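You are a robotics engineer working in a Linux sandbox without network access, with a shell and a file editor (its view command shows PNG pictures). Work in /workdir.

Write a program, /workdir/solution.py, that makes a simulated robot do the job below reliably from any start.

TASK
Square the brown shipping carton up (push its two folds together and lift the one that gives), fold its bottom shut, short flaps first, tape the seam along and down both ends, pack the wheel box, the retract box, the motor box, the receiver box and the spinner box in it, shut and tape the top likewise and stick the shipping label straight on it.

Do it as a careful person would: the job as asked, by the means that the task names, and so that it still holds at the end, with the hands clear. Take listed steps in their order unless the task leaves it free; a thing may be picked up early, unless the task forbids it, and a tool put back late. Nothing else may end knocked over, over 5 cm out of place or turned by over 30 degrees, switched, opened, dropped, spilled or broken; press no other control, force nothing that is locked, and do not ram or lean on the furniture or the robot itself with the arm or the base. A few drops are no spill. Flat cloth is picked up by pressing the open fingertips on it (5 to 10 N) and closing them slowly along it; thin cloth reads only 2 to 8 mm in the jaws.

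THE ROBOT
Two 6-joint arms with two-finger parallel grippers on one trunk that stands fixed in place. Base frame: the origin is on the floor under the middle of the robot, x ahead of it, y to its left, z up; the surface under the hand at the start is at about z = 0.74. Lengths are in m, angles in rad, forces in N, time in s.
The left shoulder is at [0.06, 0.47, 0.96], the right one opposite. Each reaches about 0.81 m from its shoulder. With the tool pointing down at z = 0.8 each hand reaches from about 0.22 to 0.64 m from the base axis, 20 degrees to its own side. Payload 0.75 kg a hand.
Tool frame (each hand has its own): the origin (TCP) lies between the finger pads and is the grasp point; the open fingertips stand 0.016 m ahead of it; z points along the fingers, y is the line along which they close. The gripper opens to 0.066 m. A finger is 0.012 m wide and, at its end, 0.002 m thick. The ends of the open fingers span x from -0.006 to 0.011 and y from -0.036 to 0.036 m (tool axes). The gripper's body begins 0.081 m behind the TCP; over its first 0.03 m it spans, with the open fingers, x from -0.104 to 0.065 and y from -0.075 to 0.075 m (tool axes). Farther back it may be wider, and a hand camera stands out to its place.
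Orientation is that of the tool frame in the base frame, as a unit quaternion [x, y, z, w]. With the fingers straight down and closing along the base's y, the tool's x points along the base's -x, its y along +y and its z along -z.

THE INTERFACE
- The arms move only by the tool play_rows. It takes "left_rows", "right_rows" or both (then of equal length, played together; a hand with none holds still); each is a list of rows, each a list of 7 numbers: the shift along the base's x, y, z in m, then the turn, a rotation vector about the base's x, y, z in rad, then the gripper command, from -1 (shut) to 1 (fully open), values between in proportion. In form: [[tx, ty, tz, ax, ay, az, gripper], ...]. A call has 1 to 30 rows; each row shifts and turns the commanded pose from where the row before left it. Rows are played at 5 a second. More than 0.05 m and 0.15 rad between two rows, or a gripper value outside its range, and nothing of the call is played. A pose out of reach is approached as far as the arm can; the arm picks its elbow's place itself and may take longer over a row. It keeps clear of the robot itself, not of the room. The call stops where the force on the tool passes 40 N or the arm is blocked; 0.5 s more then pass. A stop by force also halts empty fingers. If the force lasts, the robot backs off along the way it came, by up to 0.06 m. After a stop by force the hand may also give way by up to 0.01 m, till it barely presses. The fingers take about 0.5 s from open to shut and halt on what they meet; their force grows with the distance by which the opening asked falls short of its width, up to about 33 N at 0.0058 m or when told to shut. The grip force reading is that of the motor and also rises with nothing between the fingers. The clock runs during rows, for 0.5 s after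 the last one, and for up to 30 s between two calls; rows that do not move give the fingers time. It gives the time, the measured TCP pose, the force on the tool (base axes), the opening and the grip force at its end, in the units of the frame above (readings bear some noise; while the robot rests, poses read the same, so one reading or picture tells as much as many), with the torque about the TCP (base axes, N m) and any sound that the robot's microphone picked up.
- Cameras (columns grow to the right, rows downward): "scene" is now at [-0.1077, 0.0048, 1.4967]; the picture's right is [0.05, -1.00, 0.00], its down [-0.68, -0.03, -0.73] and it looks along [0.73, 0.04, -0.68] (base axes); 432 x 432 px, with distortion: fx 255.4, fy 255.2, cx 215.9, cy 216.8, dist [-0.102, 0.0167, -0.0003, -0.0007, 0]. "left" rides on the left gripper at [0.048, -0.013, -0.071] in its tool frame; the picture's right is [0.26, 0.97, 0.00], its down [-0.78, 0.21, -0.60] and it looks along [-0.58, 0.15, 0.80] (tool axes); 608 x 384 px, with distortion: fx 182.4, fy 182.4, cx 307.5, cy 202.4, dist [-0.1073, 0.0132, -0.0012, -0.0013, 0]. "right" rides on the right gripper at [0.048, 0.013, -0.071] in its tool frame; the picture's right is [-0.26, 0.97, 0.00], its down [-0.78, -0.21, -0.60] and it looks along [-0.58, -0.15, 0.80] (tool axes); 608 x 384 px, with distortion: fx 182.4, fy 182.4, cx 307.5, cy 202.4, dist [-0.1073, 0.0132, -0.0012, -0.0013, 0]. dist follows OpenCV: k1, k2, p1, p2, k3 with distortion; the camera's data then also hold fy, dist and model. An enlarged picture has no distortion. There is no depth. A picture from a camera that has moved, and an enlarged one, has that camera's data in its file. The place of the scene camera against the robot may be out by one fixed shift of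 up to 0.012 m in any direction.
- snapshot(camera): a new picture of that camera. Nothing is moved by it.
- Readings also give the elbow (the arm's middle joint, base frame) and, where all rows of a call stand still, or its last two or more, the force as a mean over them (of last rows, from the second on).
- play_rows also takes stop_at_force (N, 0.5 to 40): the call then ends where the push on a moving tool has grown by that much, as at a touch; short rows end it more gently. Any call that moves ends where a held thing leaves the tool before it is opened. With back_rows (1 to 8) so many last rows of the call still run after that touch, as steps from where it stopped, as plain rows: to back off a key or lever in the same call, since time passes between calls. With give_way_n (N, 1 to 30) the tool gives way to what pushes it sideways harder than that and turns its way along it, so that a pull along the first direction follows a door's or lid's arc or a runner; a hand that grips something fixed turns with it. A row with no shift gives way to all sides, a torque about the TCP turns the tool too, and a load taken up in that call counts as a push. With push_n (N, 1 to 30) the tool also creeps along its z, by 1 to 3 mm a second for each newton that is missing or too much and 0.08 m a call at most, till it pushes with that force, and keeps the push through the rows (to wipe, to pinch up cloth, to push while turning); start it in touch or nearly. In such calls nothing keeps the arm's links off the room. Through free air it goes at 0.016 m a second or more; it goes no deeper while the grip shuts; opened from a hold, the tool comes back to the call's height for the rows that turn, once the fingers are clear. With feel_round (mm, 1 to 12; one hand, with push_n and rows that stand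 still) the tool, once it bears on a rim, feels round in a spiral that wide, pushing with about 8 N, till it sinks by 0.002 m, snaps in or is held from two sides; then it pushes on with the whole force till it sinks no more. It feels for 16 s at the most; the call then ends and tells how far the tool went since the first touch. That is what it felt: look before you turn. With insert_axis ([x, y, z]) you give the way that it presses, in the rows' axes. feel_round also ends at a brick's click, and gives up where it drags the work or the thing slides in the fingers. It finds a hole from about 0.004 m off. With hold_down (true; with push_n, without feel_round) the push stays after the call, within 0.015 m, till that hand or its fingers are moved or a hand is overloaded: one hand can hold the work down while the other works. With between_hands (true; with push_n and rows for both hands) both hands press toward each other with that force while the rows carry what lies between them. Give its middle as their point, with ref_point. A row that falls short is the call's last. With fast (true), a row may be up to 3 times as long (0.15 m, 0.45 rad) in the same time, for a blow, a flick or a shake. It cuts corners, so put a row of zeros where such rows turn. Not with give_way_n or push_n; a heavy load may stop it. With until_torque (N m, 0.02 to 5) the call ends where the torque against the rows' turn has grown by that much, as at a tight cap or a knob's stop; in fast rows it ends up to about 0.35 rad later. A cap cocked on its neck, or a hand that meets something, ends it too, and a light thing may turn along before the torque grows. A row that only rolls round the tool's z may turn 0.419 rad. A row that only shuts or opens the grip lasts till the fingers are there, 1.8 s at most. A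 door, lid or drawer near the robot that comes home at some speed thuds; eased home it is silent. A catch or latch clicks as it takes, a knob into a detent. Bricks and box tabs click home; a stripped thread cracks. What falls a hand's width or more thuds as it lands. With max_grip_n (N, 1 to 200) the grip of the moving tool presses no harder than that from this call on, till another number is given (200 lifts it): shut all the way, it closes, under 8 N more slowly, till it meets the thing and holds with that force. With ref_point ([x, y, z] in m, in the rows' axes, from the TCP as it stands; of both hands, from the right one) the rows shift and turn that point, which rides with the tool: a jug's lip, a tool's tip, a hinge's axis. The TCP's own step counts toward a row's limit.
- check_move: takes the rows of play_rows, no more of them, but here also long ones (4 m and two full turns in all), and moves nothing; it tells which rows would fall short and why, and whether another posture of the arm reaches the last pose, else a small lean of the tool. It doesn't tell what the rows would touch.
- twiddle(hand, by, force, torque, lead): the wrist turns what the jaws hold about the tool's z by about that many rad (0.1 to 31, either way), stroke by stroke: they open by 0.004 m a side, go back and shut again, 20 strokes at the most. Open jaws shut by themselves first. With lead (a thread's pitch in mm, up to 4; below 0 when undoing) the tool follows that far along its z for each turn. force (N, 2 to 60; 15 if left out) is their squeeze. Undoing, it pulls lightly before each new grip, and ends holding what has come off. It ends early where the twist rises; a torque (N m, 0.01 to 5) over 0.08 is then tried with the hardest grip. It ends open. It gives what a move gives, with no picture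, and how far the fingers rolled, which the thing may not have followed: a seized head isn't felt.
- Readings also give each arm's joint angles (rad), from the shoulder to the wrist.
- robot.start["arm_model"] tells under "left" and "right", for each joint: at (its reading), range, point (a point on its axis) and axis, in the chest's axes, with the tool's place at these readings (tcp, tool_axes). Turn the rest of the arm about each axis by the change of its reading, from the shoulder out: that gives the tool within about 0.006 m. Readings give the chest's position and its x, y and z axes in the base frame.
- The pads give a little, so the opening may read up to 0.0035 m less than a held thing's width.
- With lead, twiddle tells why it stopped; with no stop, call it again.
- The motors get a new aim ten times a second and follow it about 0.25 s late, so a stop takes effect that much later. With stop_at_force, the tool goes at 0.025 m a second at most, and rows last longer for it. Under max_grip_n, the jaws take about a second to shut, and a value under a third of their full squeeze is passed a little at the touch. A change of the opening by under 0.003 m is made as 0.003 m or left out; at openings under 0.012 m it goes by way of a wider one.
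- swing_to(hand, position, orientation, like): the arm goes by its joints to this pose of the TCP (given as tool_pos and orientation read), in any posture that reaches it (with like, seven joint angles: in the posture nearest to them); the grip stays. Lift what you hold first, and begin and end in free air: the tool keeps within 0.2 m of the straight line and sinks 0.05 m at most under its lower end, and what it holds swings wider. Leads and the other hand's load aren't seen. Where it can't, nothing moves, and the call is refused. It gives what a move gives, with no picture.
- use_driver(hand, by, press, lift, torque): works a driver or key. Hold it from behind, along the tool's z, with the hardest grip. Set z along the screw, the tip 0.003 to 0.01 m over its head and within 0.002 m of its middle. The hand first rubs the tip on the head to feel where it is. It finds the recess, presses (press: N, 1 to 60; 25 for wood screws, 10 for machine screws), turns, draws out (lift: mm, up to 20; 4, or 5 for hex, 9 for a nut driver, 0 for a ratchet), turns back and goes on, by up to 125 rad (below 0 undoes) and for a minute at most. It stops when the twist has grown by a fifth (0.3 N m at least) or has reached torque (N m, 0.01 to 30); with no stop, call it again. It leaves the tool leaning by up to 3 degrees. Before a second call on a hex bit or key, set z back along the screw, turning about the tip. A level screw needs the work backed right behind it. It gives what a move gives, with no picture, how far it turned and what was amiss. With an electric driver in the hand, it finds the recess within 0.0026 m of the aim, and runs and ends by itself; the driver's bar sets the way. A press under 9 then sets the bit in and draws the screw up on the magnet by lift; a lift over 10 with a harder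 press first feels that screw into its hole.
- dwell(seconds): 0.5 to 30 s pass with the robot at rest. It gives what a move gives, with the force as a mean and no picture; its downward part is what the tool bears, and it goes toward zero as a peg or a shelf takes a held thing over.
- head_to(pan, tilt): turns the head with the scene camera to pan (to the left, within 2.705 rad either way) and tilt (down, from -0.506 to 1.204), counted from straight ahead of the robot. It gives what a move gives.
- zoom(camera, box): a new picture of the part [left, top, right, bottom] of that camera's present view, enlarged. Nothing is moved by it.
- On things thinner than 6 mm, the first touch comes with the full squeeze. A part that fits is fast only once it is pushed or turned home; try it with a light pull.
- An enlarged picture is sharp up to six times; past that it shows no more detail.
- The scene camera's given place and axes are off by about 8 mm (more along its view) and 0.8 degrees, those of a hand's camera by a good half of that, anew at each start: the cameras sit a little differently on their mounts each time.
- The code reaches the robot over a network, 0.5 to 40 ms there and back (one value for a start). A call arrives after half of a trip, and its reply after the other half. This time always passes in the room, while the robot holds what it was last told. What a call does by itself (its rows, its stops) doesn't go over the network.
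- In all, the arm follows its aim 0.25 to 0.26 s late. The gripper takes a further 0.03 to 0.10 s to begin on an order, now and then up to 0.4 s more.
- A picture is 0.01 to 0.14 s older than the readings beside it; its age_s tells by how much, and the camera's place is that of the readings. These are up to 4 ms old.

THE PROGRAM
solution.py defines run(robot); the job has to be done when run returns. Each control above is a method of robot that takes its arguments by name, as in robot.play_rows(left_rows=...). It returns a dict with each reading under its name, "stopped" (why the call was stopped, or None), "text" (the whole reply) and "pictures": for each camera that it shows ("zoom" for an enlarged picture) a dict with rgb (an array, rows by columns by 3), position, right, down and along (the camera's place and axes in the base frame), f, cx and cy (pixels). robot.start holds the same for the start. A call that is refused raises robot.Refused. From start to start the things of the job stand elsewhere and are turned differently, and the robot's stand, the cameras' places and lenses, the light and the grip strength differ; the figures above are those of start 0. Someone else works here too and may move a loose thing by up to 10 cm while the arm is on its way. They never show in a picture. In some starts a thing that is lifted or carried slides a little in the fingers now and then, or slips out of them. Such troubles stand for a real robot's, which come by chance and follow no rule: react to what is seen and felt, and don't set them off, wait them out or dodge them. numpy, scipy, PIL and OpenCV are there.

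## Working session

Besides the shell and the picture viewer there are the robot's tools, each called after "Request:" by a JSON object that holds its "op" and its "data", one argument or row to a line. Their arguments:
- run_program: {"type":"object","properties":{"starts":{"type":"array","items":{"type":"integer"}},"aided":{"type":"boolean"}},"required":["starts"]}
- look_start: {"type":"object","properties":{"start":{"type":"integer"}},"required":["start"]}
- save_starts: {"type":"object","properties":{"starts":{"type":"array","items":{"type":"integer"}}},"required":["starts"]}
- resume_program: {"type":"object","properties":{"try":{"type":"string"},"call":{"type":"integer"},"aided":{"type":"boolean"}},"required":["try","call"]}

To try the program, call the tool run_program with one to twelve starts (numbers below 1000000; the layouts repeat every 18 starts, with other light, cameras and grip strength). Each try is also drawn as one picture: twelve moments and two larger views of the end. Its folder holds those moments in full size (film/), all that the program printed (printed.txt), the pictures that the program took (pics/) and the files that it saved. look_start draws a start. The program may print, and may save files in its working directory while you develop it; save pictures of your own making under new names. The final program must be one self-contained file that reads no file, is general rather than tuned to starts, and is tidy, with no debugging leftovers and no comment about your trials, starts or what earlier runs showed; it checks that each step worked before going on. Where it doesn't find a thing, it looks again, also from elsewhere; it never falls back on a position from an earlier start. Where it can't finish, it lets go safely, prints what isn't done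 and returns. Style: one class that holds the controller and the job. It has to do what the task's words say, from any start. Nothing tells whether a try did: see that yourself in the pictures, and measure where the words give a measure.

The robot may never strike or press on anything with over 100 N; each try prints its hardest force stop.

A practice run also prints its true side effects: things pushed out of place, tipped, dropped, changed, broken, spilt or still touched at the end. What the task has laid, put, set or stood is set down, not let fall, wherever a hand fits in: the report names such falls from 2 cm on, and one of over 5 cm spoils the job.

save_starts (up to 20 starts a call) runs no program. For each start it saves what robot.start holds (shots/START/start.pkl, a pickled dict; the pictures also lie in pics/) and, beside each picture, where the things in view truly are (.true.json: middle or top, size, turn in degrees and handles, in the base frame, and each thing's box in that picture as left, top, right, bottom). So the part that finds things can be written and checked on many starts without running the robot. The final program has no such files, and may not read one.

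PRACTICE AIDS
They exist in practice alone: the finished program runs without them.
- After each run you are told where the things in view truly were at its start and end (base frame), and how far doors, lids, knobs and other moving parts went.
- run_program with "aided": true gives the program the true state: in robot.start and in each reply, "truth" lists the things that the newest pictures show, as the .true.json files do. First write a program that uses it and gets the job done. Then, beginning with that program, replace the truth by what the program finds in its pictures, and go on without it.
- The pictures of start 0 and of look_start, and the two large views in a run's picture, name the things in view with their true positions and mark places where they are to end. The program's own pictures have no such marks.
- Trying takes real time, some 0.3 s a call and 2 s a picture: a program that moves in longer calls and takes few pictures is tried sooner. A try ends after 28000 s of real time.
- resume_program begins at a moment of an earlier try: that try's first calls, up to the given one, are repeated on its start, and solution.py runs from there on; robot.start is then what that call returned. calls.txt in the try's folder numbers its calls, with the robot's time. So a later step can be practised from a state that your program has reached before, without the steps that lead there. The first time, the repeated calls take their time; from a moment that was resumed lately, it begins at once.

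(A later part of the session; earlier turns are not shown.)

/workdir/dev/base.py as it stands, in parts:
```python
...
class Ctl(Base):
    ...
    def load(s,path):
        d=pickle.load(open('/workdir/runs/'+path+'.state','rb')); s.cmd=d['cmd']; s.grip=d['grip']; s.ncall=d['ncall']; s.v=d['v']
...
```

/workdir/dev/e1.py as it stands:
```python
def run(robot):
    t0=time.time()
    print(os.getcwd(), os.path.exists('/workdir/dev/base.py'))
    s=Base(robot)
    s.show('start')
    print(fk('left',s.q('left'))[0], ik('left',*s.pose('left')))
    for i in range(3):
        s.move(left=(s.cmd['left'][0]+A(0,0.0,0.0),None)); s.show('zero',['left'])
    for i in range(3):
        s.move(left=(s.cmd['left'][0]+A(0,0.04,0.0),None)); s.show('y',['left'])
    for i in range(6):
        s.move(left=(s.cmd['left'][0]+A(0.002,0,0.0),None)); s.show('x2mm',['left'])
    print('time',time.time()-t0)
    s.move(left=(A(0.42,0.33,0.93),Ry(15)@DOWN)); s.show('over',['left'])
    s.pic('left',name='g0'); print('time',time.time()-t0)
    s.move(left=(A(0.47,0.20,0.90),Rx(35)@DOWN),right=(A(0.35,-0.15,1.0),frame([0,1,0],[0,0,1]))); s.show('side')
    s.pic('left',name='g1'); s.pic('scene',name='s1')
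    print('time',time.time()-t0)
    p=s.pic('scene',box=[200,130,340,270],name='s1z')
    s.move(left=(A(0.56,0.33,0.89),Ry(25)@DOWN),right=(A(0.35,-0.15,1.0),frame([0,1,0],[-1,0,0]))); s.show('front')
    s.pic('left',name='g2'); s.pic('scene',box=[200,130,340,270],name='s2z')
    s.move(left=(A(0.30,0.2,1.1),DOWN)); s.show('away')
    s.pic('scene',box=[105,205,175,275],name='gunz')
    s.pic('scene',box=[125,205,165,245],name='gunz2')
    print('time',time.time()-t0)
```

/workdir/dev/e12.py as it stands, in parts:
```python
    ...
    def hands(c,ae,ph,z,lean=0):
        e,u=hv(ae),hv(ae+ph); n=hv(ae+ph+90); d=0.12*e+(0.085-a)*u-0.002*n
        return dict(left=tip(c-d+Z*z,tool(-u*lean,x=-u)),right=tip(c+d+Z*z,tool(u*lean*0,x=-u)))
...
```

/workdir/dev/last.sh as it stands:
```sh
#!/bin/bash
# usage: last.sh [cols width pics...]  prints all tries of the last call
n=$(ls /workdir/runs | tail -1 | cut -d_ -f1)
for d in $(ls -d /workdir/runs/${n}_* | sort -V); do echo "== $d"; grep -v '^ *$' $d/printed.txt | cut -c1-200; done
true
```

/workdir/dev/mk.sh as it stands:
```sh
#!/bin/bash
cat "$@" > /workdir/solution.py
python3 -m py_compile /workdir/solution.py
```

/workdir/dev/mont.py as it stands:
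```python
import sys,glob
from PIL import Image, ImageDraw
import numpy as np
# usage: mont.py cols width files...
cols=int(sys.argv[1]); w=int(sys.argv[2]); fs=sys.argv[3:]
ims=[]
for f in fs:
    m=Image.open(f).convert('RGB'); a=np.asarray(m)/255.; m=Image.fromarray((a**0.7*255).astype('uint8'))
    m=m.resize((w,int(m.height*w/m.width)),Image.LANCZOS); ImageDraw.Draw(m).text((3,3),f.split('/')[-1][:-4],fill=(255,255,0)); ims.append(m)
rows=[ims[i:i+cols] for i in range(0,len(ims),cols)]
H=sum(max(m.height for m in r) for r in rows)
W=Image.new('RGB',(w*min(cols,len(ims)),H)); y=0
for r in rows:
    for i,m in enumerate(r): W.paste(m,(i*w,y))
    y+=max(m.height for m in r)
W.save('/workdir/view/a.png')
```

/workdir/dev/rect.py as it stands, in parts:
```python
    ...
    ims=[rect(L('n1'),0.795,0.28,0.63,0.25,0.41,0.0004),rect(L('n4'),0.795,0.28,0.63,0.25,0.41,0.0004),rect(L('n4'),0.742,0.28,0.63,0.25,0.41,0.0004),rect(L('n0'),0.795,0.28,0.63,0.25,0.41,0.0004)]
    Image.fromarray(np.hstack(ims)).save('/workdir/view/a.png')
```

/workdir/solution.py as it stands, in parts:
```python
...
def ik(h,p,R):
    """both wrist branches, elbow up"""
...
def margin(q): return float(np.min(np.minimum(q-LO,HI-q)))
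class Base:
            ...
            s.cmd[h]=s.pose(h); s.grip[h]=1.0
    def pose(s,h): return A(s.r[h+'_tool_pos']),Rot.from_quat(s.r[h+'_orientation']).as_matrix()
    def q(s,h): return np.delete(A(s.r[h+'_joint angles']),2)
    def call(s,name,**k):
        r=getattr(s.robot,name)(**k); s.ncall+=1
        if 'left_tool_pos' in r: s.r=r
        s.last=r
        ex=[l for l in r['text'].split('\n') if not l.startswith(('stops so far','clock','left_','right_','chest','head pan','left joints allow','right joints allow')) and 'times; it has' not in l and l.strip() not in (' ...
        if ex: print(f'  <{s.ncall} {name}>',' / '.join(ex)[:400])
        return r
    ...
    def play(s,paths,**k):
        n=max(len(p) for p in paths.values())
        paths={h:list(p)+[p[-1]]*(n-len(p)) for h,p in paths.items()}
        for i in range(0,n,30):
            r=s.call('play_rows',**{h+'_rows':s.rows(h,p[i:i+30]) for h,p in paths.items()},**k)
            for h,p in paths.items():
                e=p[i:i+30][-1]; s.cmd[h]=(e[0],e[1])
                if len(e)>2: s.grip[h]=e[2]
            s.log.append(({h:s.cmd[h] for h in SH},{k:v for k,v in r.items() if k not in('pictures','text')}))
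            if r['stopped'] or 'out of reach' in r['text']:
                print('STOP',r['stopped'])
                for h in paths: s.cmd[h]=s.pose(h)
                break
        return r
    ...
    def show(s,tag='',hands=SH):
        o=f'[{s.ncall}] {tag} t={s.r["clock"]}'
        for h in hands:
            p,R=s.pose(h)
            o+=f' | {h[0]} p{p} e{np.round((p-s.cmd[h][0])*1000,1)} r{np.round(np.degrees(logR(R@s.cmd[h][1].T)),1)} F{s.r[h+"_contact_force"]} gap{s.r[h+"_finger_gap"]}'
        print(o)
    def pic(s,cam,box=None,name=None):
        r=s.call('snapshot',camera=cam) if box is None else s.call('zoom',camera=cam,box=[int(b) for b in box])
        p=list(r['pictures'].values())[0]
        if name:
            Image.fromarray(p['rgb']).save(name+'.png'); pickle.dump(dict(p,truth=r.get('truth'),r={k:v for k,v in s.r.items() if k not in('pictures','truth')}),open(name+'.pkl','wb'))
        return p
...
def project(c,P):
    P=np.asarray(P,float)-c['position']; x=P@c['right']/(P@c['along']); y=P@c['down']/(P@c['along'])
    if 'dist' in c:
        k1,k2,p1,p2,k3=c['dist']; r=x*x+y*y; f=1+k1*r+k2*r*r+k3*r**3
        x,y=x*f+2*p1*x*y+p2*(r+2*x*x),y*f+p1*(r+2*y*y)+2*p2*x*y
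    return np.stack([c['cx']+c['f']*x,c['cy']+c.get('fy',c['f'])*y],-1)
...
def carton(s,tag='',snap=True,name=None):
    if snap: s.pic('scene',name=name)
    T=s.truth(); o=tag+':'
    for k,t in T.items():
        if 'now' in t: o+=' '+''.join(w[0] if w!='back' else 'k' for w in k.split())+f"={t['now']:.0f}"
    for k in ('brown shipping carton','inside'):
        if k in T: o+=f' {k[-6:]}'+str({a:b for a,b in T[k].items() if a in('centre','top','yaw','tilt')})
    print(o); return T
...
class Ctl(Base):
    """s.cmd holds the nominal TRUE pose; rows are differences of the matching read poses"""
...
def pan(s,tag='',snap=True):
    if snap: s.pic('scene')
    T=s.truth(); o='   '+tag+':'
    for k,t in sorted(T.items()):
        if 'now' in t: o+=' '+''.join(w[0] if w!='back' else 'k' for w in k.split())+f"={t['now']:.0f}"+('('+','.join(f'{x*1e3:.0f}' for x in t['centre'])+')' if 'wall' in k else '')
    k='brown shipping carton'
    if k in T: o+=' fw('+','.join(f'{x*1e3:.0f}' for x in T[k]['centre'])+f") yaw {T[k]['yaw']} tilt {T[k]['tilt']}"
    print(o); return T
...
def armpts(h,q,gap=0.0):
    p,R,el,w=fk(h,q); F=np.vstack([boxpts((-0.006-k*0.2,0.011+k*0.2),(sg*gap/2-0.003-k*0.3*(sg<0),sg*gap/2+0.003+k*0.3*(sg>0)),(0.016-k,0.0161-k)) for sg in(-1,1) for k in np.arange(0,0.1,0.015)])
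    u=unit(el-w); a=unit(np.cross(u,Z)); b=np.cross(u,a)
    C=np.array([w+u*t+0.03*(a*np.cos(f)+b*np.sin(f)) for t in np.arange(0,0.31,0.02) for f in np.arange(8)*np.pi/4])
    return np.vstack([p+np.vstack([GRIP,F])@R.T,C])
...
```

Request:
{"op": "run_program", "data": {
  "starts": [5,0]
}}

```text
start 5: the program ran to its end; ended at 71 s after 96 calls; force stops 0; side effects: none; picture: runs/024_start5/film.png
truly, at the start (base frame, m): wheel box middle [0.549, -0.226, 0.755], turned 5.0 degrees; brown shipping carton inside top [0.39, 0.105, 0.828], turned -90.0 degrees; retract box middle [0.455, -0.412, 0.756], turned -5.0 degrees; motor box middle [0.296, -0.28, 0.76], turned 18.0 degrees; receiver box middle [0.636, -0.187, 0.752], turned 76.0 degrees; spinner box middle [0.356, -0.363, 0.761], turned -173.0 degrees; shipping label middle [0.52, 0.465, 0.815], turned -90.0 degrees; brown shipping carton left wall middle [0.435, 0.14, 0.749], turned to 2.0 degrees (shut 90.0, open 0.0); brown shipping carton left bottom flap middle [0.345, 0.14, 0.749], turned to 0.0 degrees (shut 90.0, open 0.0); brown shipping carton front bottom flap middle [0.341, 0.105, 0.742], turned to 0.0 degrees (shut 90.0, open 0.0); brown shipping carton left top flap middle [0.525, 0.14, 0.749], turned to 0.0 degrees (shut 90.0, open 0.0); red tape gun middle [0.454, 0.33, 0.769], turned 0.0 degrees; brown shipping carton back bottom flap middle [0.341, -0.065, 0.752], turned to 0.0 degrees (shut 90.0, open 0.0); brown shipping carton back wall middle [0.435, -0.065, 0.752], turned to 178.0 degrees (shut 90.0, open 0.0); brown shipping carton back top flap middle [0.529, -0.065, 0.752], turned to 0.0 degrees (shut 90.0, open 0.0); label feeder middle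 [0.546, 0.465, 0.777], turned -90.0 degrees
truly, at the end (base frame, m): wheel box middle [0.549, -0.226, 0.755], turned 5.0 degrees; brown shipping carton inside top [0.39, 0.105, 0.828], turned -90.0 degrees; retract box middle [0.455, -0.412, 0.756], turned -5.0 degrees; motor box middle [0.296, -0.28, 0.76], turned 18.0 degrees; receiver box middle [0.636, -0.187, 0.752], turned 76.0 degrees; spinner box middle [0.356, -0.363, 0.761], turned -173.0 degrees; shipping label middle [0.52, 0.465, 0.815], turned -90.0 degrees; brown shipping carton left wall middle [0.435, 0.14, 0.749], turned to 2.0 degrees (shut 90.0, open 0.0); brown shipping carton left bottom flap middle [0.345, 0.14, 0.749], turned to 0.0 degrees (shut 90.0, open 0.0); brown shipping carton front bottom flap middle [0.341, 0.105, 0.742], turned to 0.0 degrees (shut 90.0, open 0.0); brown shipping carton left top flap middle [0.525, 0.14, 0.749], turned to 0.0 degrees (shut 90.0, open 0.0); red tape gun middle [0.454, 0.33, 0.769], turned 0.0 degrees; brown shipping carton back bottom flap middle [0.341, -0.065, 0.752], turned to 0.0 degrees (shut 90.0, open 0.0); brown shipping carton back wall middle [0.435, -0.065, 0.752], turned to 178.0 degrees (shut 90.0, open 0.0); brown shipping carton back top flap middle [0.529, -0.065, 0.752], turned to 0.0 degrees (shut 90.0, open 0.0); label feeder middle [0.546, 0.465, 0.777], turned -90.0 degrees
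truly, parts that move: brown shipping carton left wall turns from 90 (shut) to 0 (open) degrees: 2 at the start, 2 to 2 on the way, 2 at the end; brown shipping carton left bottom flap turns from 90 (shut) to 0 (open) degrees: 0 at the start, 0 to 0 on the way, 0 at the end; brown shipping carton front bottom flap turns from 90 (shut) to 0 (open) degrees: 0 at the start, 0 to 0 on the way, 0 at the end; brown shipping carton left top flap turns from 90 (shut) to 0 (open) degrees: 0 at the start, 0 to 0 on the way, 0 at the end; brown shipping carton back bottom flap turns from 90 (shut) to 0 (open) degrees: 0 at the start, 0 to 0 on the way, 0 at the end; brown shipping carton back wall turns from 90 (shut) to 0 (open) degrees: 178 at the start, 178 to 178 on the way, 178 at the end; brown shipping carton back top flap turns from 90 (shut) to 0 (open) degrees: 0 at the start, 0 to 0 on the way, 0 at the end

start 0: the program ran to its end; ended at 72 s after 96 calls; force stops 0; side effects: none; picture: runs/024_start0/film.png
truly, at the start (base frame, m): wheel box middle [0.574, -0.255, 0.755], turned 174.0 degrees; brown shipping carton inside top [0.382, 0.096, 0.828], turned -59.0 degrees; retract box middle [0.674, -0.387, 0.756], turned 120.0 degrees; motor box middle [0.35, -0.248, 0.76], turned -6.0 degrees; receiver box middle [0.406, -0.356, 0.752], turned 38.0 degrees; spinner box middle [0.512, -0.379, 0.761], turned -54.0 degrees; shipping label middle [0.515, 0.472, 0.815], turned -88.0 degrees; brown shipping carton left wall middle [0.402, 0.149, 0.749], turned to 2.0 degrees (shut 90.0, open 0.0); brown shipping carton left bottom flap middle [0.325, 0.102, 0.749], turned to 0.0 degrees (shut 90.0, open 0.0); brown shipping carton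 left top flap middle [0.479, 0.195, 0.749], turned to 0.0 degrees (shut 90.0, open 0.0); brown shipping carton front bottom flap middle [0.339, 0.07, 0.742], turned to 0.0 degrees (shut 90.0, open 0.0); brown shipping carton front top flap middle [0.501, 0.167, 0.742], turned to 0.0 degrees (shut 90.0, open 0.0); red tape gun middle [0.454, 0.33, 0.769], turned 0.0 degrees; brown shipping carton back bottom flap middle [0.427, -0.076, 0.752], turned to 0.0 degrees (shut 90.0, open 0.0); brown shipping carton back wall middle [0.507, -0.027, 0.752], turned to 178.0 degrees (shut 90.0, open 0.0); brown shipping carton back top flap middle [0.588, 0.021, 0.752], turned to 0.0 degrees (shut 90.0, open 0.0)
truly, at the end (base frame, m): wheel box middle [0.574, -0.255, 0.755], turned 174.0 degrees; brown shipping carton inside top [0.382, 0.096, 0.828], turned -59.0 degrees; retract box middle [0.674, -0.387, 0.756], turned 120.0 degrees; motor box middle [0.35, -0.248, 0.76], turned -6.0 degrees; receiver box middle [0.406, -0.356, 0.752], turned 38.0 degrees; spinner box middle [0.512, -0.379, 0.761], turned -54.0 degrees; shipping label middle [0.515, 0.472, 0.815], turned -88.0 degrees; brown shipping carton left wall middle [0.402, 0.149, 0.749], turned to 2.0 degrees (shut 90.0, open 0.0); brown shipping carton left bottom flap middle [0.325, 0.102, 0.749], turned to 0.0 degrees (shut 90.0, open 0.0); brown shipping carton left top flap middle [0.479, 0.195, 0.749], turned to 0.0 degrees (shut 90.0, open 0.0); brown shipping carton front bottom flap middle [0.339, 0.07, 0.742], turned to 0.0 degrees (shut 90.0, open 0.0); brown shipping carton front top flap middle [0.501, 0.167, 0.742], turned to 0.0 degrees (shut 90.0, open 0.0); red tape gun middle [0.454, 0.33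, 0.769], turned 0.0 degrees; brown shipping carton back bottom flap middle [0.427, -0.076, 0.752], turned to 0.0 degrees (shut 90.0, open 0.0); brown shipping carton back wall middle [0.507, -0.027, 0.752], turned to 178.0 degrees (shut 90.0, open 0.0); brown shipping carton back top flap middle [0.588, 0.021, 0.752], turned to 0.0 degrees (shut 90.0, open 0.0)
truly, parts that move: brown shipping carton left wall turns from 90 (shut) to 0 (open) degrees: 2 at the start, 2 to 2 on the way, 2 at the end; brown shipping carton left bottom flap turns from 90 (shut) to 0 (open) degrees: 0 at the start, 0 to 0 on the way, 0 at the end; brown shipping carton left top flap turns from 90 (shut) to 0 (open) degrees: 0 at the start, 0 to 0 on the way, 0 at the end; brown shipping carton front bottom flap turns from 90 (shut) to 0 (open) degrees: 0 at the start, 0 to 0 on the way, 0 at the end; brown shipping carton front top flap turns from 90 (shut) to 0 (open) degrees: 0 at the start, 0 to 0 on the way, 0 at the end; brown shipping carton back bottom flap turns from 90 (shut) to 0 (open) degrees: 0 at the start, 0 to 0 on the way, 0 at the end; brown shipping carton back wall turns from 90 (shut) to 0 (open) degrees: 178 at the start, 178 to 178 on the way, 178 at the end; brown shipping carton back top flap turns from 90 (shut) to 0 (open) degrees: 0 at the start, 0 to 0 on the way, 0 at the end
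```

```bash
cd /workdir; dev/last.sh; cat > /tmp/a.py <<'E'
import pickle,numpy as np,glob,matplotlib
matplotlib.use('Agg'); import matplotlib.pyplot as plt
fig,ax=plt.subplots(2,6,figsize=(15,5))
for f in glob.glob('/workdir/runs/024_*/id.pkl'):
    L=pickle.load(open(f,'rb'))
    for h in ('left','right'):
        for j in range(6):
            D=np.array([[d[h][0][j]-L[0][1][h][0][j],d[h][0][j]-d[h][1][j],d[h][2][j]] for t,d in L if t[0]==j])
            ax[0,j].plot(D[:,0]*1e3,D[:,1]*1e3,'.-'); ax[1,j].plot(D[:,1]*1e3,D[:,2],'.-')
plt.tight_layout(); plt.savefig('/workdir/view/a.png',dpi=80)
E
python3 /tmp/a.py && echo ok
```

```text
== /workdir/runs/024_start0
[array([-0.5,  0.2, -0.9]), array([-0.1,  0.1, -0.7])]
== /workdir/runs/024_start5
[array([-0.3, -0.1, -0.8]), array([0.3, 0.1, 0. ])]Traceback (most recent call last):
  File "/tmp/a.py", line 1, in <module>
    import pickle,numpy as np,glob,matplotlib
ModuleNotFoundError: No module named 'matplotlib'
```

```bash
cd /workdir; cat > /tmp/a.py <<'E'
import pickle,numpy as np,glob
for j in range(6):
  print('j',j)
  for f in sorted(glob.glob('/workdir/runs/024_*/id.pkl')):
    L=pickle.load(open(f,'rb'))
    for h in ('left','right'):
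            D=np.array([[d[h][0][j]-L[0][1][h][0][j],d[h][0][j]-d[h][1][j],d[h][2][j]] for t,d in L if t[0]==j])
            k=np.polyfit(D[:,1],D[:,2],1)
            print('  ',h[0],' '.join(f'{x*1e3:3.0f}' for x in D[:,1]),f'| kp {k[0]:.0f} tau {D[:,2].min():.2f} {D[:,2].max():.2f} res {np.std(D[:,2]-np.polyval(k,D[:,1])):.2f}')
E
python3 /tmp/a.py
```

```text
j 0
   l   1   1   2   4  -1  -3  -2  -2  -2  -2  -2  -1   4   4   3   3 | kp -37 tau -0.36 0.33 res 0.14
   r  -0  -0   3   3  -6  -5  -0  -5  -1  -1  -3  -4  -1  -1   4  -0 | kp -15 tau -0.29 0.28 res 0.13
   l   3   3   3  -1  -1  -2   0   0   0   0   0   1   4   2   4   0 | kp -28 tau -0.33 0.14 res 0.12
   r  -2   1   3   3  -7  -6  -5  -2  -3  -3  -1  -2   1   2  -1   0 | kp -29 tau -0.46 0.31 res 0.23
j 1
   l  10  14  15  11  -1 -13 -25 -28 -19 -17 -19 -18  -6   6  12  11 | kp -38 tau -1.19 1.48 res 0.53
   r  11   7  10  12  -0 -12 -17 -21 -20 -18 -20 -16  -4   6   8   7 | kp -45 tau -1.14 1.26 res 0.37
   l  11  11  10   8  -4 -16 -21 -19 -17 -15 -16 -20  -6   6   6   9 | kp -16 tau -0.50 1.39 res 0.60
   r   8   8   7   4  -8 -15 -17 -16 -18 -19 -14 -17  -5   7  10   6 | kp -47 tau -0.90 0.93 res 0.20
j 2
   l   2  -0  -0   1 -12  -7 -14 -13  -8  -6  -8 -11   3   4   1   2 | kp -187 tau -1.25 2.66 res 0.83
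   r   2   2   2   2  -8 -10  -8 -10  -6 -11  -4  -5   7   8  10   3 | kp -254 tau -1.71 3.11 res 0.95
   l   8   2   6   0  -8 -10 -10  -4  -4  -9 -12 -10   2   7   6   4 | kp -200 tau -1.33 2.34 res 0.69
   r   7   5   6  -1  -9  -9  -9  -4  -3  -7  -5  -8   4   6   4   5 | kp -208 tau -1.18 2.31 res 0.58
j 3
   l   2   3   5   3  -6  -6  -5  -7  -0  -5  -8   1   9   2  -2   7 | kp 1 tau -0.17 0.19 res 0.08
   r   5   7   6   4  -6  -4  -4  -2  -2  -1  -1  -1   4   0   5   3 | kp -6 tau -0.23 0.18 res 0.11
   l   1   3   4   6  -6  -8  -2  -9  -4 -10  -5  -1   6   0   7   1 | kp -11 tau -0.14 0.18 res 0.07
   r   1   3   4   8  -4  -4  -4  -7  -5  -7  -3  -6  -0   2   7  -0 | kp -12 tau -0.12 0.35 res 0.10
j 4
   l   1  -2   6   6   1   1  -7  -4  -5   2  -3   4   8   2   9   5 | kp -74 tau -0.76 1.43 res 0.55
   r   7  -0   9   5   5   4   4   1  -5  -8  -6  -9   5   1   9   6 | kp -63 tau -0.90 1.20 res 0.43
   l   1   6   8   6  -9  -4  -6  -7   2  -7  -3 -11   2  11   0   5 | kp -79 tau -0.72 1.45 res 0.32
   r   9   1  13   5  -3  -3  -3   1  -6  -0  -4  -9   3   8   6   4 | kp -83 tau -0.96 1.06 res 0.32
j 5
   l   6  -0   5   7  -0  -7  -3  -3  -8  -0  -4  -2   3   8   6   4 | kp -2 tau -0.02 0.05 res 0.02
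   r   1  -1   4   1  -4  -2  -4  -2  -7  -5  -0  -3   4  -0   5   1 | kp -4 tau -0.05 0.04 res 0.02
   l   5   8   6   1  -4  -2  -7  -2  -0  -5   1  -6   2  11   9   9 | kp -4 tau -0.07 0.08 res 0.03
   r   9   7  -2   5  -5  -3  -0  -5   1  -9  -6  -0   7   6   6   4 | kp -4 tau -0.05 0.05 res 0.02
```

```bash
cd /workdir/dev; cat > core.py <<'E'
import cv2
import numpy as np
from scipy.ndimage import map_coordinates
from scipy.optimize import least_squares
from scipy.spatial.transform import Rotation

HANDS = ('left', 'right')
SIDE = {'left': 1, 'right': -1}
X, Y, Z = np.eye(3)
TABLE = 0.74

# Arm: joint limits, stiffness (N m/rad) and the lag that friction causes (rad).
LOW = np.array([-3.054, -1.815, 0.035, -3.054, -1.833, -3.054])
HIGH = np.array([3.054, 1.222, 3.107, 3.054, 2.199, 3.054])
STIFFNESS = np.array([50.0, 80.0, 230.0, 25.0, 90.0, 5.0])
FRICTION = np.array([0.002, 0.012, 0.006, 0.004, 0.005, 0.004])
MAX_TRIM = np.array([0.2, 0.2, 0.08, 0.15, 0.08, 0.3])
TIP = 0.016


class Trouble(Exception):
    """A step did not work out."""


def vec(*values):
    return np.array(values, float)


def unit(v):
    return v / np.linalg.norm(v)


def sin(degrees):
    return np.sin(np.radians(degrees))


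def cos(degrees):
    return np.cos(np.radians(degrees))


def heading(degrees):
    return vec(cos(degrees), sin(degrees), 0)


def bearing(v):
    return np.degrees(np.arctan2(v[1], v[0]))


def wrap(degrees, period=360):
    return (degrees + period / 2) % period - period / 2


def spin(rotvec):
    return cv2.Rodrigues(np.asarray(rotvec, float))[0]


def turn(axis, degrees):
    return spin(axis * np.radians(degrees))


def rotvec_of(R):
    return Rotation.from_matrix(R).as_rotvec()


def frame(z, x=None, y=None):
    """Tool axes with the fingers along z, and x or y as near to the given way as can be."""
    z = unit(z)
    x = np.cross(y, z) if x is None else x
    x = unit(x - z * (x @ z))
    return np.column_stack([x, np.cross(z, x), z])


def leaning(lean, x=None, y=None):
    """Tool axes with the fingers down, the wrist leaning the way of `lean` by its length in degrees."""
    angle = np.linalg.norm(lean)
    return frame(-Z * cos(angle) - lean * sin(angle) / max(angle, 1e-9), x, y)


def tip_at(point, R, x=0.0, y=0.0):
    """The pose that puts this place of the fingertips on the point."""
    return point - R @ vec(x, y, TIP), R


def shoulder(hand):
    return vec(0.06, 0.47 * SIDE[hand], 0.96)


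def forward(hand, q):
    s = -SIDE[hand]
    R = spin(Z * s * q[0]) @ spin(Y * q[1])
    p = shoulder(hand) + R @ vec(0.0596, 0, 0.3)
    R = R @ spin(Y * q[2])
    p = p + R[:, 2] * 0.3
    R = R @ spin(Z * s * q[3]) @ spin(Y * q[4]) @ spin(Z * s * q[5])
    return p + R[:, 2] * 0.2, R


def inverse(hand, pose, bend=1):
    """Joint angles for a pose with the wrist bent down (1) or up (-1); None if out of reach."""
    p, R = pose
    s, upper, kink = -SIDE[hand], np.hypot(0.0596, 0.3), np.arctan2(0.0596, 0.3)
    w = p - R[:, 2] * 0.2 - shoulder(hand)
    d = np.linalg.norm(w)
    if not 0.05 < d < upper + 0.2995:
        return None
    q0 = np.arctan2(w[1], w[0])
    q1 = np.arctan2(np.hypot(w[0], w[1]), w[2]) - np.arccos((upper**2 + d * d - 0.09) / (2 * upper * d)) - kink
    q2 = np.pi - np.arccos((upper**2 + 0.09 - d * d) / (0.6 * upper)) + kink
    M = (spin(Z * q0) @ spin(Y * (q1 + q2))).T @ R
    q = vec(s * q0, q1, q2, s * np.arctan2(bend * M[1, 2], bend * M[0, 2]),
            bend * np.arccos(np.clip(M[2, 2], -1, 1)), s * np.arctan2(bend * M[2, 1], -bend * M[2, 0]))
    return q if np.all(q > LOW + 0.02) and np.all(q < HIGH - 0.02) else None


def offset(a, b):
    """Shift and turn from pose a to pose b."""
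    return np.r_[b[0] - a[0], rotvec_of(b[1] @ a[1].T)]


def jacobian(hand, q):
    here = forward(hand, q)
    return np.column_stack([offset(here, forward(hand, q + d)) for d in np.eye(6) * 1e-4]) * 1e4


def between(a, b, t):
    d = offset(a, b) * t
    return a[0] + d[:3], spin(d[3:]) @ a[1]


def steps(a, b, shift, angle):
    d = offset(a, b)
    return max(1, int(np.ceil(max(np.linalg.norm(d[:3]) / shift, np.linalg.norm(d[3:]) / angle))))


def shifted(pose, shift):
    return pose[0] + shift, pose[1]


class Packer:
    def __init__(self, robot):
        self.robot = robot
        self.now = robot.start
        self.bias = {h: np.zeros(6) for h in HANDS}  # true joint angles less their readings
        self.trim = {h: np.zeros(6) for h in HANDS}  # lead of the aim that carries the load
        self.lead = {h: np.zeros(6) for h in HANDS}  # lead of the aim that overcomes friction
        self.aim = {h: self.reading(h) for h in HANDS}  # what the motors were last told
        self.goal = {h: self.joints(h) for h in HANDS}  # where the joints are meant to be
        self.jaws = {h: 1.0 for h in HANDS}

    # Arms

    def call(self, name, **arguments):
        reply = getattr(self.robot, name)(**arguments)
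        if 'left_tool_pos' in reply:
            self.now = reply
        return reply

    def reading(self, hand):
        return np.array(self.now[hand + '_tool_pos']), Rotation.from_quat(self.now[hand + '_orientation']).as_matrix()

    def joints(self, hand):
        return np.delete(self.now[hand + '_joint angles'], 2) + self.bias[hand]

    def pose(self, hand):
        return forward(hand, self.joints(hand))

    def target(self, hand):
        return forward(hand, self.goal[hand])

    def gap(self, hand):
        return self.now[hand + '_finger_gap']

    def solve(self, hand, pose, bend=None):
        q = inverse(hand, pose, np.sign(self.goal[hand][4]) if bend is None else bend)
        if q is None:
            raise Trouble(f'the {hand} hand cannot reach {pose[0].round(3)}')
        return q

    def drive(self, paths):
        """Play lists of joint angles, one per hand, with the leads for load and friction added."""
        count = max(map(len, paths.values()))
        rows = {h: [] for h in paths}
        last = {h: self.joints(h) for h in paths}
        for i in range(count):
            aims = {}
            for h, path in paths.items():
                q = self.goal[h] = path[min(i, len(path) - 1)]
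                way = q - last[h]
                self.lead[h] = np.where(np.abs(way) > 0.002, FRICTION * np.sign(way), self.lead[h] * (i > 0))
                last[h] = q
                aims[h] = forward(h, np.clip(q - self.bias[h] + self.trim[h] + self.lead[h], LOW, HIGH))
            parts = max(steps(self.aim[h], aims[h], 0.049, 0.147) for h in paths)
            for h in paths:
                rows[h] += [[*map(float, offset(self.aim[h], aims[h]) / parts), float(self.jaws[h])]] * parts
                self.aim[h] = aims[h]
        for i in range(0, len(rows[h]), 30):
            reply = self.call('play_rows', **{h + '_rows': rows[h][i:i + 30] for h in paths})
            if reply['stopped'] or 'out of reach' in reply['text']:
                for h in paths:
                    self.aim[h], self.goal[h] = self.reading(h), self.joints(h)
                    self.relax(h)
                raise Trouble(f'a move was cut short ({reply["stopped"]})')

    def route(self, paths, shift, angle):
        """Joint angles along straight lines through lists of poses, in step for both hands."""
        here = {h: self.target(h) for h in paths}
        out = {h: [] for h in paths}
        for i in range(max(map(len, paths.values()))):
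            there = {h: path[min(i, len(path) - 1)] for h, path in paths.items()}
            count = max(steps(here[h], there[h], shift, angle) for h in paths)
            for h in paths:
                out[h] += [self.solve(h, between(here[h], there[h], (k + 1) / count)) for k in range(count)]
            here = there
        return out

    def glide(self, shift=0.03, **paths):
        """Move along straight lines through poses, without feedback on the way."""
        self.drive(self.route({h: p if isinstance(p, list) else [p] for h, p in paths.items()}, shift, 0.12))

    def travel(self, **poses):
        """Move through free air, joint by joint."""
        paths = {}
        for h, pose in poses.items():
            q0, q1 = self.goal[h], self.solve(h, pose, 1)
            marks = [forward(h, q0 + (q1 - q0) * t) for t in np.linspace(0, 1, 11)]
            count = max(steps(a, b, 0.004, 0.013) for a, b in zip(marks, marks[1:]))
            paths[h] = [q0 + (q1 - q0) * (k + 1) / count for k in range(count)]
        self.drive(paths)

    def learn_load(self, hand):
        """Take over as load whatever part of the joints' lag friction cannot explain."""
        q = inverse(hand, self.aim[hand], np.sign(self.goal[hand][4]))
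        if q is not None:
            lag = q + self.bias[hand] - self.joints(hand)
            self.trim[hand] = np.clip(np.clip(self.trim[hand], lag - FRICTION, lag + FRICTION), -MAX_TRIM, MAX_TRIM)

    def wrench(self, hand):
        """Force and torque that the hand puts on its load."""
        return np.linalg.lstsq(jacobian(hand, self.goal[hand]).T, STIFFNESS * self.trim[hand], rcond=0.01)[0]

    def bear(self, hand, force):
        """Set the push along the given force's line to that force."""
        way = unit(force)
        missing = force - way * (self.wrench(hand)[:3] @ way)
        self.trim[hand] = self.trim[hand] + jacobian(hand, self.goal[hand])[:3].T @ missing / STIFFNESS

    def relax(self, *hands):
        for h in hands:
            self.trim[h] = np.zeros(6)

    def creep(self, shift=0.012, push={}, **paths):
        """Move through poses in short steps, making up for the load; `push` gives forces to keep up."""
        route = self.route({h: p if isinstance(p, list) else [p] for h, p in paths.items()}, shift, shift * 10)
        for qs in zip(*route.values()):
            for h in route:
                self.learn_load(h)
                if h in push:
                    self.bear(h, push[h])
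            self.drive({h: [q] for h, q in zip(route, qs)})

    def miss(self, hand):
        return offset(self.target(hand), self.pose(hand))

    def settle(self, *hands, within=0.002, tries=4):
        for _ in range(tries):
            late = [h for h in hands if np.linalg.norm(self.miss(h) * vec(1, 1, 1, 0.1, 0.1, 0.1)) > within]
            if not late:
                return
            for h in late:
                self.learn_load(h)
            self.drive({h: [self.goal[h]] for h in late})

    def grip(self, rows=3, **jaws):
        self.jaws.update(jaws)
        self.call('play_rows', **{h + '_rows': [[0.0] * 6 + [float(g)]] * rows for h, g in jaws.items()})

    def swing(self, hand, pose, bend):
        """Go to a pose with the wrist bent the other way."""
        q = self.goal[hand] = self.solve(hand, pose, bend)
        p, R = self.aim[hand] = forward(hand, q - self.bias[hand])
        self.call('swing_to', hand=hand, position=p.tolist(), orientation=Rotation.from_matrix(R).as_quat().tolist(),
                  like=np.insert(q - self.bias[hand], 2, 0).tolist())
E
cat > dv.py <<'E'

import os, pickle, traceback
from PIL import Image
np.set_printoptions(precision=4, suppress=True, linewidth=200)
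DRY='dry' in os.getcwd()
def variant(): return int(os.getcwd().split('start')[-1].split('_')[0].split('/')[0])//18
OFF={'left':vec(-7,14,-22,-3,35,25)/1e3,'right':vec(-21,3,-13,50,32,-77)/1e3}
def _proj(c,P):
    P=np.asarray(P,float)-c['position']; x=P@c['right']/(P@c['along']); y=P@c['down']/(P@c['along'])
    k1,k2=c['dist'][:2]; r=x*x+y*y; f=1+k1*r+k2*r*r
    return np.stack([c['cx']+c['f']*x*f,c['cy']+c['f']*y*f],-1)
class Dev(Packer):
    def __init__(s,robot,state=None,n=0):
        s.n=n; s.log=[]; s.v={}; s.last=robot.start; s.pics=dict(robot.start.get('pictures',{}))
        Packer.__init__(s,robot)
        if state:
            d=pickle.load(open('/workdir/runs/'+state+'.state','rb')); now=s.now; s.__dict__.update(d); s.now=s.now if DRY else now
    def usebias(s):
        s.bias=dict(OFF); s.goal={h:s.joints(h) for h in HANDS}
    def call(s,name,**k):
        r=Packer.call(s,name,**k); s.n+=1; s.last=r; s.pics.update(r.get('pictures',{}))
        if name=='play_rows': s.log.append((dict(s.aim),dict(s.goal),{k:v for k,v in r.items() if k not in('pictures','text','truth')}))
        ex=[l for l in r['text'].split('\n') if not l.startswith(('stops so far','clock','left_','right_','chest','head pan','left joints allow','right joints allow')) and 'times; it has' not in l and l.strip() not in ('','taken')]
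        if ex: print(f'  <{s.n} {name}>',' / '.join(ex)[:300])
        return r
    def save(s,name):
        d={k:v for k,v in s.__dict__.items() if k not in('robot','log','pics','last')}; d['now']={k:v for k,v in s.now.items() if k!='pictures'}
        pickle.dump(d,open(name+'.state','wb')); print('SAVED',name,s.n)
    def show(s,tag='',hands=HANDS):
        o=f'[{s.n}] {tag}'; f=lambda v: ','.join(f'{x:.0f}' for x in v)
        for h in hands:
            m=s.miss(h); o+=f' | {h[0]} p {f(s.pose(h)[0]*1e3)} e {f(m[:3]*1e3)} r {f(np.degrees(m[3:]))} W {f(s.wrench(h)[:3])} F {f(s.now[h+"_contact_force"])} g {s.gap(h)*1e3:.1f}'
        print(o)
    def pic(s,cam,box=None,name=None):
        r=s.call('snapshot',camera=cam) if box is None else s.call('zoom',camera=cam,box=[int(b) for b in box])
        p=list(r['pictures'].values())[0]
        if name and not DRY:
            Image.fromarray(p['rgb']).save(name+'.png'); pickle.dump(dict(p,truth=r.get('truth'),r={k:v for k,v in s.now.items() if k not in('pictures','truth')}),open(name+'.pkl','wb'))
        return p
    def peek(s,P,size,name,cam='scene'):
        c=s.pic(cam) if cam!='scene' or 'scene' not in s.pics else s.pics['scene']
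        uv=_proj(c,P); d=np.linalg.norm(P-c['position']); H,W=c['rgb'].shape[:2]
        w=min(W-2,max(W/6.5,size/d*c['f'])); h=w*H/W; x=np.clip(uv[0]-w/2,0,W-w); y=np.clip(uv[1]-h/2,0,H-h)
        return s.pic(cam,[x,y,x+w,y+h],name)
    def truth(s): return {t['name'].replace('brown shipping carton ',''):t for t in s.last.get('truth',[]) or []}
    def flaps(s,tag='',snap=False,only='flap'):
        if snap: s.pic('scene')
        T=s.truth(); o='   '+str(tag)+':'
        for k,t in sorted(T.items()):
            if 'now' in t and (only in k or k=='left wall') and abs(t['now'])>2: o+=' '+''.join(w[0] if w!='back' else 'k' for w in k.split())+f"={t['now']:.0f}"
        if 'inside' in T: t=T['inside']; o+=' in('+','.join(f'{x*1e3:.0f}' for x in t['top'])+f") yaw {t['yaw']}"
        if 'brown shipping carton' in T: o+=f" tilt {T['brown shipping carton'].get('tilt')}"
        print(o); return T
    def thing(s,name,tag=''):
        t=s.truth().get(name); print('   ',tag,name,{k:v for k,v in t.items() if k in('centre','top','yaw','tilt')} if t else None); return t
def run(robot):
    S=[]
    try: main(robot,S)
    except Exception: print(('DRY ' if DRY else '')+traceback.format_exc()[-900:])
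    if S and not DRY: pickle.dump(S[0].log,open('log2.pkl','wb'))
    print(' '*3000)
E
cat > dry.py <<'E'
# kinematic dry run of solution.py: ideal tracking, static truth
import sys,runpy,pickle,numpy as np,os
sys.path.insert(0,'/workdir/dev'); import base
from scipy.spatial.transform import Rotation as Rot
from scipy.spatial import cKDTree
os.makedirs('/tmp/dry_start5',exist_ok=True); os.chdir('/tmp/dry_start5')
G=runpy.run_path('/workdir/solution.py'); ik,fk,margin=base.ik,base.fk,base.margin
class Mock:
    Refused=RuntimeError
    def __init__(m,path):
        st=pickle.load(open('/workdir/shots/5/start.pkl','rb')); m.pics=st['pictures']; m.r={k:v for k,v in st.items()}; d={}
        if path: d=pickle.load(open('/workdir/runs/'+path+'.state','rb')); m.r.update(d.get('r',d.get('now')))
        m.start=dict(m.r); m.n=d.get('n',0); m.worst=(9,0)
        m.aim=d.get('aim') or {h:(np.array(m.r[h+'_tool_pos']),Rot.from_quat(m.r[h+'_orientation']).as_matrix()) for h in('left','right')}
    def rep(m,**k): m.n+=1; return dict(m.r,text='',stopped=None,**k)
    def put(m,h,p,R,near=None):
        m.aim[h]=p,R
        q=np.delete(m.r[h+'_joint angles'],2) if near is None else near; c=ik(h,p,R)
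        if not c: P('DRY unreachable',m.n,h,p); return
        q2=min(c,key=lambda x:np.abs(x-q).sum())
        if margin(q2)<0.03 or (near is None and np.abs(q2-q).max()>0.7): P('DRY',m.n,h,'q',q.round(2),q2.round(2))
        m.r[h+'_joint angles']=list(np.insert(q2,2,0)); m.r[h+'_tool_pos']=list(p); m.r[h+'_orientation']=list(Rot.from_matrix(R).as_quat())
    def check(m):
        Q={h:base.armpts(h,np.delete(m.r[h+'_joint angles'],2)+base.Ctl.OFF[h],m.r[h+'_finger_gap']) for h in('left','right')}
        d=cKDTree(Q['left']).query(Q['right'])[0].min()
        if d<0.025 and (m.worst[0]>d+0.005 or m.worst[1]<m.n-3): P('DRY near',m.n,round(d,3)); m.worst=(d,m.n)
    def play_rows(m,**k):
        for i in range(30):
            for h,r in [(h,k[h+'_rows'][i]) for h in('left','right') if len(k.get(h+'_rows',[]))>i]:
                if np.linalg.norm(r[:3])>0.05 or np.linalg.norm(r[3:6])>0.15: P('DRY long row',m.n,h,np.round(r,3))
                m.put(h,m.aim[h][0]+r[:3],Rot.from_rotvec(r[3:6]).as_matrix()@m.aim[h][1])
                m.r[h+'_finger_gap']=max(0.004,(r[6]+1)*0.033)
                m.check()
        return m.rep()
    def swing_to(m,hand,position,orientation,like): m.put(hand,np.array(position),Rot.from_quat(orientation).as_matrix(),np.delete(like,2)); return m.rep()
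    def snapshot(m,camera): return dict(m.rep(),pictures={camera:m.pics[camera]})
    def zoom(m,camera,box): return dict(m.rep(),pictures={'zoom':m.pics[camera]})
    def __getattr__(m,n): return lambda **k:m.rep()
import builtins; P=builtins.print
builtins.print=lambda *a,**k: P(*a,**k) if a and str(a[0]).startswith('DRY') else None
m=Mock(sys.argv[1] if len(sys.argv)>1 else None); G['main'].__globals__['learn_off']=True
G['Packer'].learn_load=lambda s,h:None
G['run'](m); P('dry ok',m.n)
E
cat > f1.py <<'E'
def longpose(c,d,zh,al,r=0.057,off=0.004,sl=0.0):
    o={}; w=np.cross(Z,d)
    for h,k in SIDE.items():
        e=w*k; R=leaning(e*38,x=-d) if k>0 else leaning(e*30-d*18,y=-d)
        if k<0 and R[2,0]<0: R=R@turn(Z,180)
        o[h]=tip_at(c+d*sl+e*(0.085-r*sin(al)+off*cos(al))+Z*(zh+r*cos(al)+off*sin(al)),R,0.003)
    return o
def arc(f,a0,a1,**k):
    n=max(1,int(abs(a1-a0)/10)); P=[f(a,**k) for a in np.linspace(a0,a1,n+1)[1:]]
    return {h:[p[h] for p in P] for h in HANDS}
def main(robot,S):
    s=Dev(robot,n=125); S.append(s); s.usebias(); s.jaws={h:-1 for h in HANDS}
    import sys; sys.path.insert(0,'/workdir/dev')
    c=vec(0.391,0.051,0); d=heading(35); s.v=dict(c=c,d=d); s.pic('scene')
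    lp=lambda al,**k: longpose(c,d,0.9267,al,**k)
    s.glide(**lp(0,off=0.012)); s.settle(*HANDS); s.show('pre')
    s.creep(0.004,**lp(0,off=0.004))
    for a0,a1 in ((0,10),(10,20),(20,40),(40,60),(60,80),(80,100)):
        s.creep(0.005 if a0<20 else 0.01,**arc(lp,a0,a1)); s.show(a1); s.flaps()
    s.settle(*HANDS); s.show('s'); s.flaps()
    s.peek(c+Z*0.9,0.5,'a'); s.pic('scene'); s.relax(*HANDS)
    s.glide(**arc(lp,100,30,off=0.015)); s.glide(**lp(20,r=0.12,off=0.04)); s.flaps('rel',True); s.peek(c+Z*0.9,0.5,'rel')
    s.save('long')
E
cd ..; dev/mk.sh dev/core.py dev/dv.py dev/f1.py; python3 dev/dry.py 023_start5/pre_long
```

```text
dry ok 30
```

```bash
cd /workdir; sed -i "s/    import sys; sys.path.insert(0,'\/workdir\/dev')/    for h in HANDS: s.swing(h,s.pose(h),1)/; s/n=125/n=124/" dev/f1.py; dev/mk.sh dev/core.py dev/dv.py dev/f1.py
```

```text
(no output)
```

Request:
{"op": "resume_program", "data": {
  "try": "023_start5",
  "call": 124,
  "aided": true
}}

```text
start 5: the program ran to its end; ended at 198 s after 32 calls; force stops 0; side effects: none; picture: runs/025_start5/film.png
truly, at the start (base frame, m): wheel box middle [0.549, -0.226, 0.755], turned 5.0 degrees; brown shipping carton inside top [0.39, 0.105, 0.828], turned -90.0 degrees; retract box middle [0.455, -0.412, 0.756], turned -5.0 degrees; motor box middle [0.296, -0.28, 0.76], turned 18.0 degrees; receiver box middle [0.636, -0.187, 0.752], turned 76.0 degrees; spinner box middle [0.356, -0.363, 0.761], turned -173.0 degrees; shipping label middle [0.52, 0.465, 0.815], turned -90.0 degrees; brown shipping carton left wall middle [0.435, 0.14, 0.749], turned to 2.0 degrees (shut 90.0, open 0.0); brown shipping carton left bottom flap middle [0.345, 0.14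, 0.749], turned to 0.0 degrees (shut 90.0, open 0.0); brown shipping carton front bottom flap middle [0.341, 0.105, 0.742], turned to 0.0 degrees (shut 90.0, open 0.0); brown shipping carton left top flap middle [0.525, 0.14, 0.749], turned to 0.0 degrees (shut 90.0, open 0.0); red tape gun middle [0.454, 0.33, 0.769], turned 0.0 degrees; brown shipping carton back bottom flap middle [0.341, -0.065, 0.752], turned to 0.0 degrees (shut 90.0, open 0.0); brown shipping carton back wall middle [0.435, -0.065, 0.752], turned to 178.0 degrees (shut 90.0, open 0.0); brown shipping carton back top flap middle [0.529, -0.065, 0.752], turned to 0.0 degrees (shut 90.0, open 0.0); label feeder middle [0.546, 0.465, 0.777], turned -90.0 degrees
truly, at the end (base frame, m): brown shipping carton middle [0.343, 0.118, 0.876], turned -146.0 degrees; wheel box middle [0.549, -0.226, 0.755], turned 5.0 degrees; retract box middle [0.455, -0.412, 0.756], turned -5.0 degrees; motor box middle [0.296, -0.28, 0.76], turned 18.0 degrees; receiver box middle [0.636, -0.187, 0.752], turned 76.0 degrees; spinner box middle [0.356, -0.363, 0.761], turned -173.0 degrees; shipping label middle [0.52, 0.465, 0.815], turned -90.0 degrees; brown shipping carton back bottom flap middle [0.416, -0.002, 0.954], turned to 51.0 degrees (shut 90.0, open 0.0); brown shipping carton front bottom flap middle [0.361, 0.09, 0.955], turned to 50.6 degrees (shut 90.0, open 0.0); brown shipping carton back wall middle [0.435, -0.029, 0.876], turned to 92.3 degrees (shut 90.0, open 0.0); brown shipping carton left bottom flap middle [0.453, 0.09, 0.923], turned to 90.8 degrees (shut 90.0, open 0.0); brown shipping carton right bottom flap middle [0.325, -0.002, 0.922], turned to 91.8 degrees (shut 90.0, open 0.0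); brown shipping carton left wall middle [0.489, 0.113, 0.876], turned to 87.7 degrees (shut 90.0, open 0.0); brown shipping carton right wall middle [0.288, -0.025, 0.876], turned to 87.7 degrees (shut 90.0, open 0.0); brown shipping carton back top flap middle [0.434, -0.028, 0.783], turned to 1.8 degrees (shut 90.0, open 0.0); brown shipping carton front top flap middle [0.343, 0.117, 0.783], turned to 1.0 degrees (shut 90.0, open 0.0)
truly, parts that move: brown shipping carton left wall turns from 90 (shut) to 0 (open) degrees: 2 at the start, 2 to 87.8 on the way, 87.7 at the end; brown shipping carton left bottom flap turns from 90 (shut) to 0 (open) degrees: 0 at the start, 0 to 96.2 on the way, 90.8 at the end; brown shipping carton front bottom flap turns from 90 (shut) to 0 (open) degrees: 0 at the start, -3.3 to 90.3 on the way, 50.6 at the end; brown shipping carton left top flap turns from 90 (shut) to 0 (open) degrees: 0 at the start, -1.2 to 0 on the way, -1.2 at the end; brown shipping carton back bottom flap turns from 90 (shut) to 0 (open) degrees: 0 at the start, -2.8 to 90.4 on the way, 51 at the end; brown shipping carton back wall turns from 90 (shut) to 0 (open) degrees: 178 at the start, 92.2 to 178 on the way, 92.3 at the end; brown shipping carton back top flap turns from 90 (shut) to 0 (open) degrees: 0 at the start, 0 to 2.3 on the way, 1.8 at the end; brown shipping carton right bottom flap turns from 90 (shut) to 0 (open) degrees: 96.6 at the start, 90 to 96.6 on the way, 91.8 at the end
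```

```bash
cd /workdir; dev/last.sh; python3 dev/mont.py 2 500 runs/025_start5/a.png runs/025_start5/rel.png
```

```text
== /workdir/runs/025_start5
[131] pre | l p 330,140,996 e -2,0,-0 r 0,0,-0 W 0,-3,4 F 1,-2,1 g 0.0 | r p 448,-39,994 e -1,1,-1 r -0,0,0 W 14,11,8 F -4,-3,-2 g 0.0
[136] 10 | l p 343,125,995 e 1,-1,-1 r 0,0,0 W 7,-11,11 F -5,7,-0 g 0.0 | r p 444,-31,996 e 6,-6,1 r -0,-0,-1 W 7,8,8 F -2,-5,-3 g 0.0
   : kbf=7 fbf=7 lbf=93 lw=88 rbf=93 in(392,49,921) yaw -145.0 tilt 90
[138] 20 | l p 349,117,997 e 1,-0,2 r 0,-1,0 W 6,-11,8 F -8,10,1 g 0.0 | r p 439,-22,995 e 6,-5,1 r -0,0,-1 W 6,11,8 F -1,-10,1 g 0.0
   : kbf=17 fbf=16 lbf=93 lw=88 rbf=91 in(392,48,921) yaw -145.0 tilt 90
[140] 40 | l p 360,102,987 e 2,-1,1 r -1,-0,-0 W 9,-11,7 F -7,10,2 g 0.0 | r p 423,-1,986 e 0,1,2 r 0,-0,-0 W 6,13,7 F 6,-4,4 g 0.0
   : kbf=41 fbf=37 lbf=93 lw=88 rbf=91 in(391,48,921) yaw -146.0 tilt 90
[142] 60 | l p 368,90,974 e 1,-2,3 r -0,-1,0 W 9,-12,7 F -6,10,2 g 0.0 | r p 410,13,971 e -5,5,0 r 0,-0,0 W 2,10,5 F 4,-3,5 g 0.0
   : kbf=62 fbf=55 lbf=93 lw=88 rbf=91 in(391,47,921) yaw -146.0 tilt 90
[144] 80 | l p 373,82,957 e 2,-3,4 r -1,-1,0 W 7,-10,4 F -1,4,7 g 0.0 | r p 405,20,952 e -5,5,-0 r 1,0,1 W 4,9,4 F 3,-1,8 g 0.0
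   : kbf=81 fbf=75 lbf=90 lw=88 rbf=90 in(392,46,921) yaw -146.0 tilt 90
[146] 100 | l p 374,82,941 e 2,-2,8 r -1,-1,0 W 3,-5,3 F -1,3,16 g 0.0 | r p 406,21,942 e -4,5,10 r 1,0,-0 W -1,2,2 F 0,-4,16 g 0.0
   : kbf=90 fbf=90 lbf=90 lw=88 rbf=90 in(391,47,921) yaw -146.0 tilt 90
[150] s | l p 374,81,941 e 2,-3,8 r -1,-1,0 W -4,3,-3 F 1,2,30 g 0.0 | r p 406,21,941 e -4,5,8 r 1,-0,0 W -5,-6,-7 F -8,-8,35 g 0.0
   : kbf=90 fbf=90 lbf=91 lw=88 rbf=91 in(391,47,921) yaw -146.0 tilt 90
   rel: kbf=51 fbf=51 lbf=91 lw=88 rbf=92 in(391,46,921) yaw -146.0 tilt 90
SAVED long 156
```

```bash
cd /workdir/dev; cat > sysid4.py <<'E'
from core import *
import pickle,sys,glob
np.set_printoptions(precision=2,suppress=True,linewidth=200)
for h in HANDS:
    E=[];T=[]
    for f in sys.argv[1:]:
      for aim,goal,r in pickle.load(open(f,'rb')):
        q=np.delete(r[h+'_joint angles'],2); qa=inverse(h,aim[h],np.sign(q[4]))
        if qa is None: continue
        E.append(qa-q); T.append(-jacobian(h,q).T@np.r_[r[h+'_contact_force'],r[h+'_wrist_torque']])
    E,T=np.array(E),np.array(T)
    for j in range(6):
        k=np.polyfit(E[:,j],T[:,j],1); print(h,j,'kp',k.round(2),'res',np.std(T[:,j]-np.polyval(k,E[:,j])).round(2),'range',(E[:,j].min()*1e3).round(),(E[:,j].max()*1e3).round())
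E
python3 sysid4.py ../runs/025_start5/log2.pkl
```

```text
left 0 kp [48.93  0.04] res 0.29 range -8.0 10.0
left 1 kp [212.72   1.99] res 1.61 range -27.0 51.0
left 2 kp [267.17   2.64] res 1.19 range -26.0 30.0
left 3 kp [2.28 0.01] res 0.14 range -14.0 15.0
left 4 kp [106.13  -0.14] res 0.99 range -14.0 26.0
left 5 kp [ 1.55 -0.02] res 0.07 range -17.0 18.0
right 0 kp [65.89 -0.05] res 0.55 range -24.0 67.0
right 1 kp [226.73   4.13] res 2.0 range -38.0 59.0
right 2 kp [256.58   2.63] res 1.06 range -26.0 25.0
right 3 kp [59.98 -0.16] res 0.22 range -43.0 19.0
right 4 kp [-64.67   0.05] res 0.94 range -10.0 12.0
right 5 kp [ 3.4  -0.02] res 0.07 range -8.0 8.0
```

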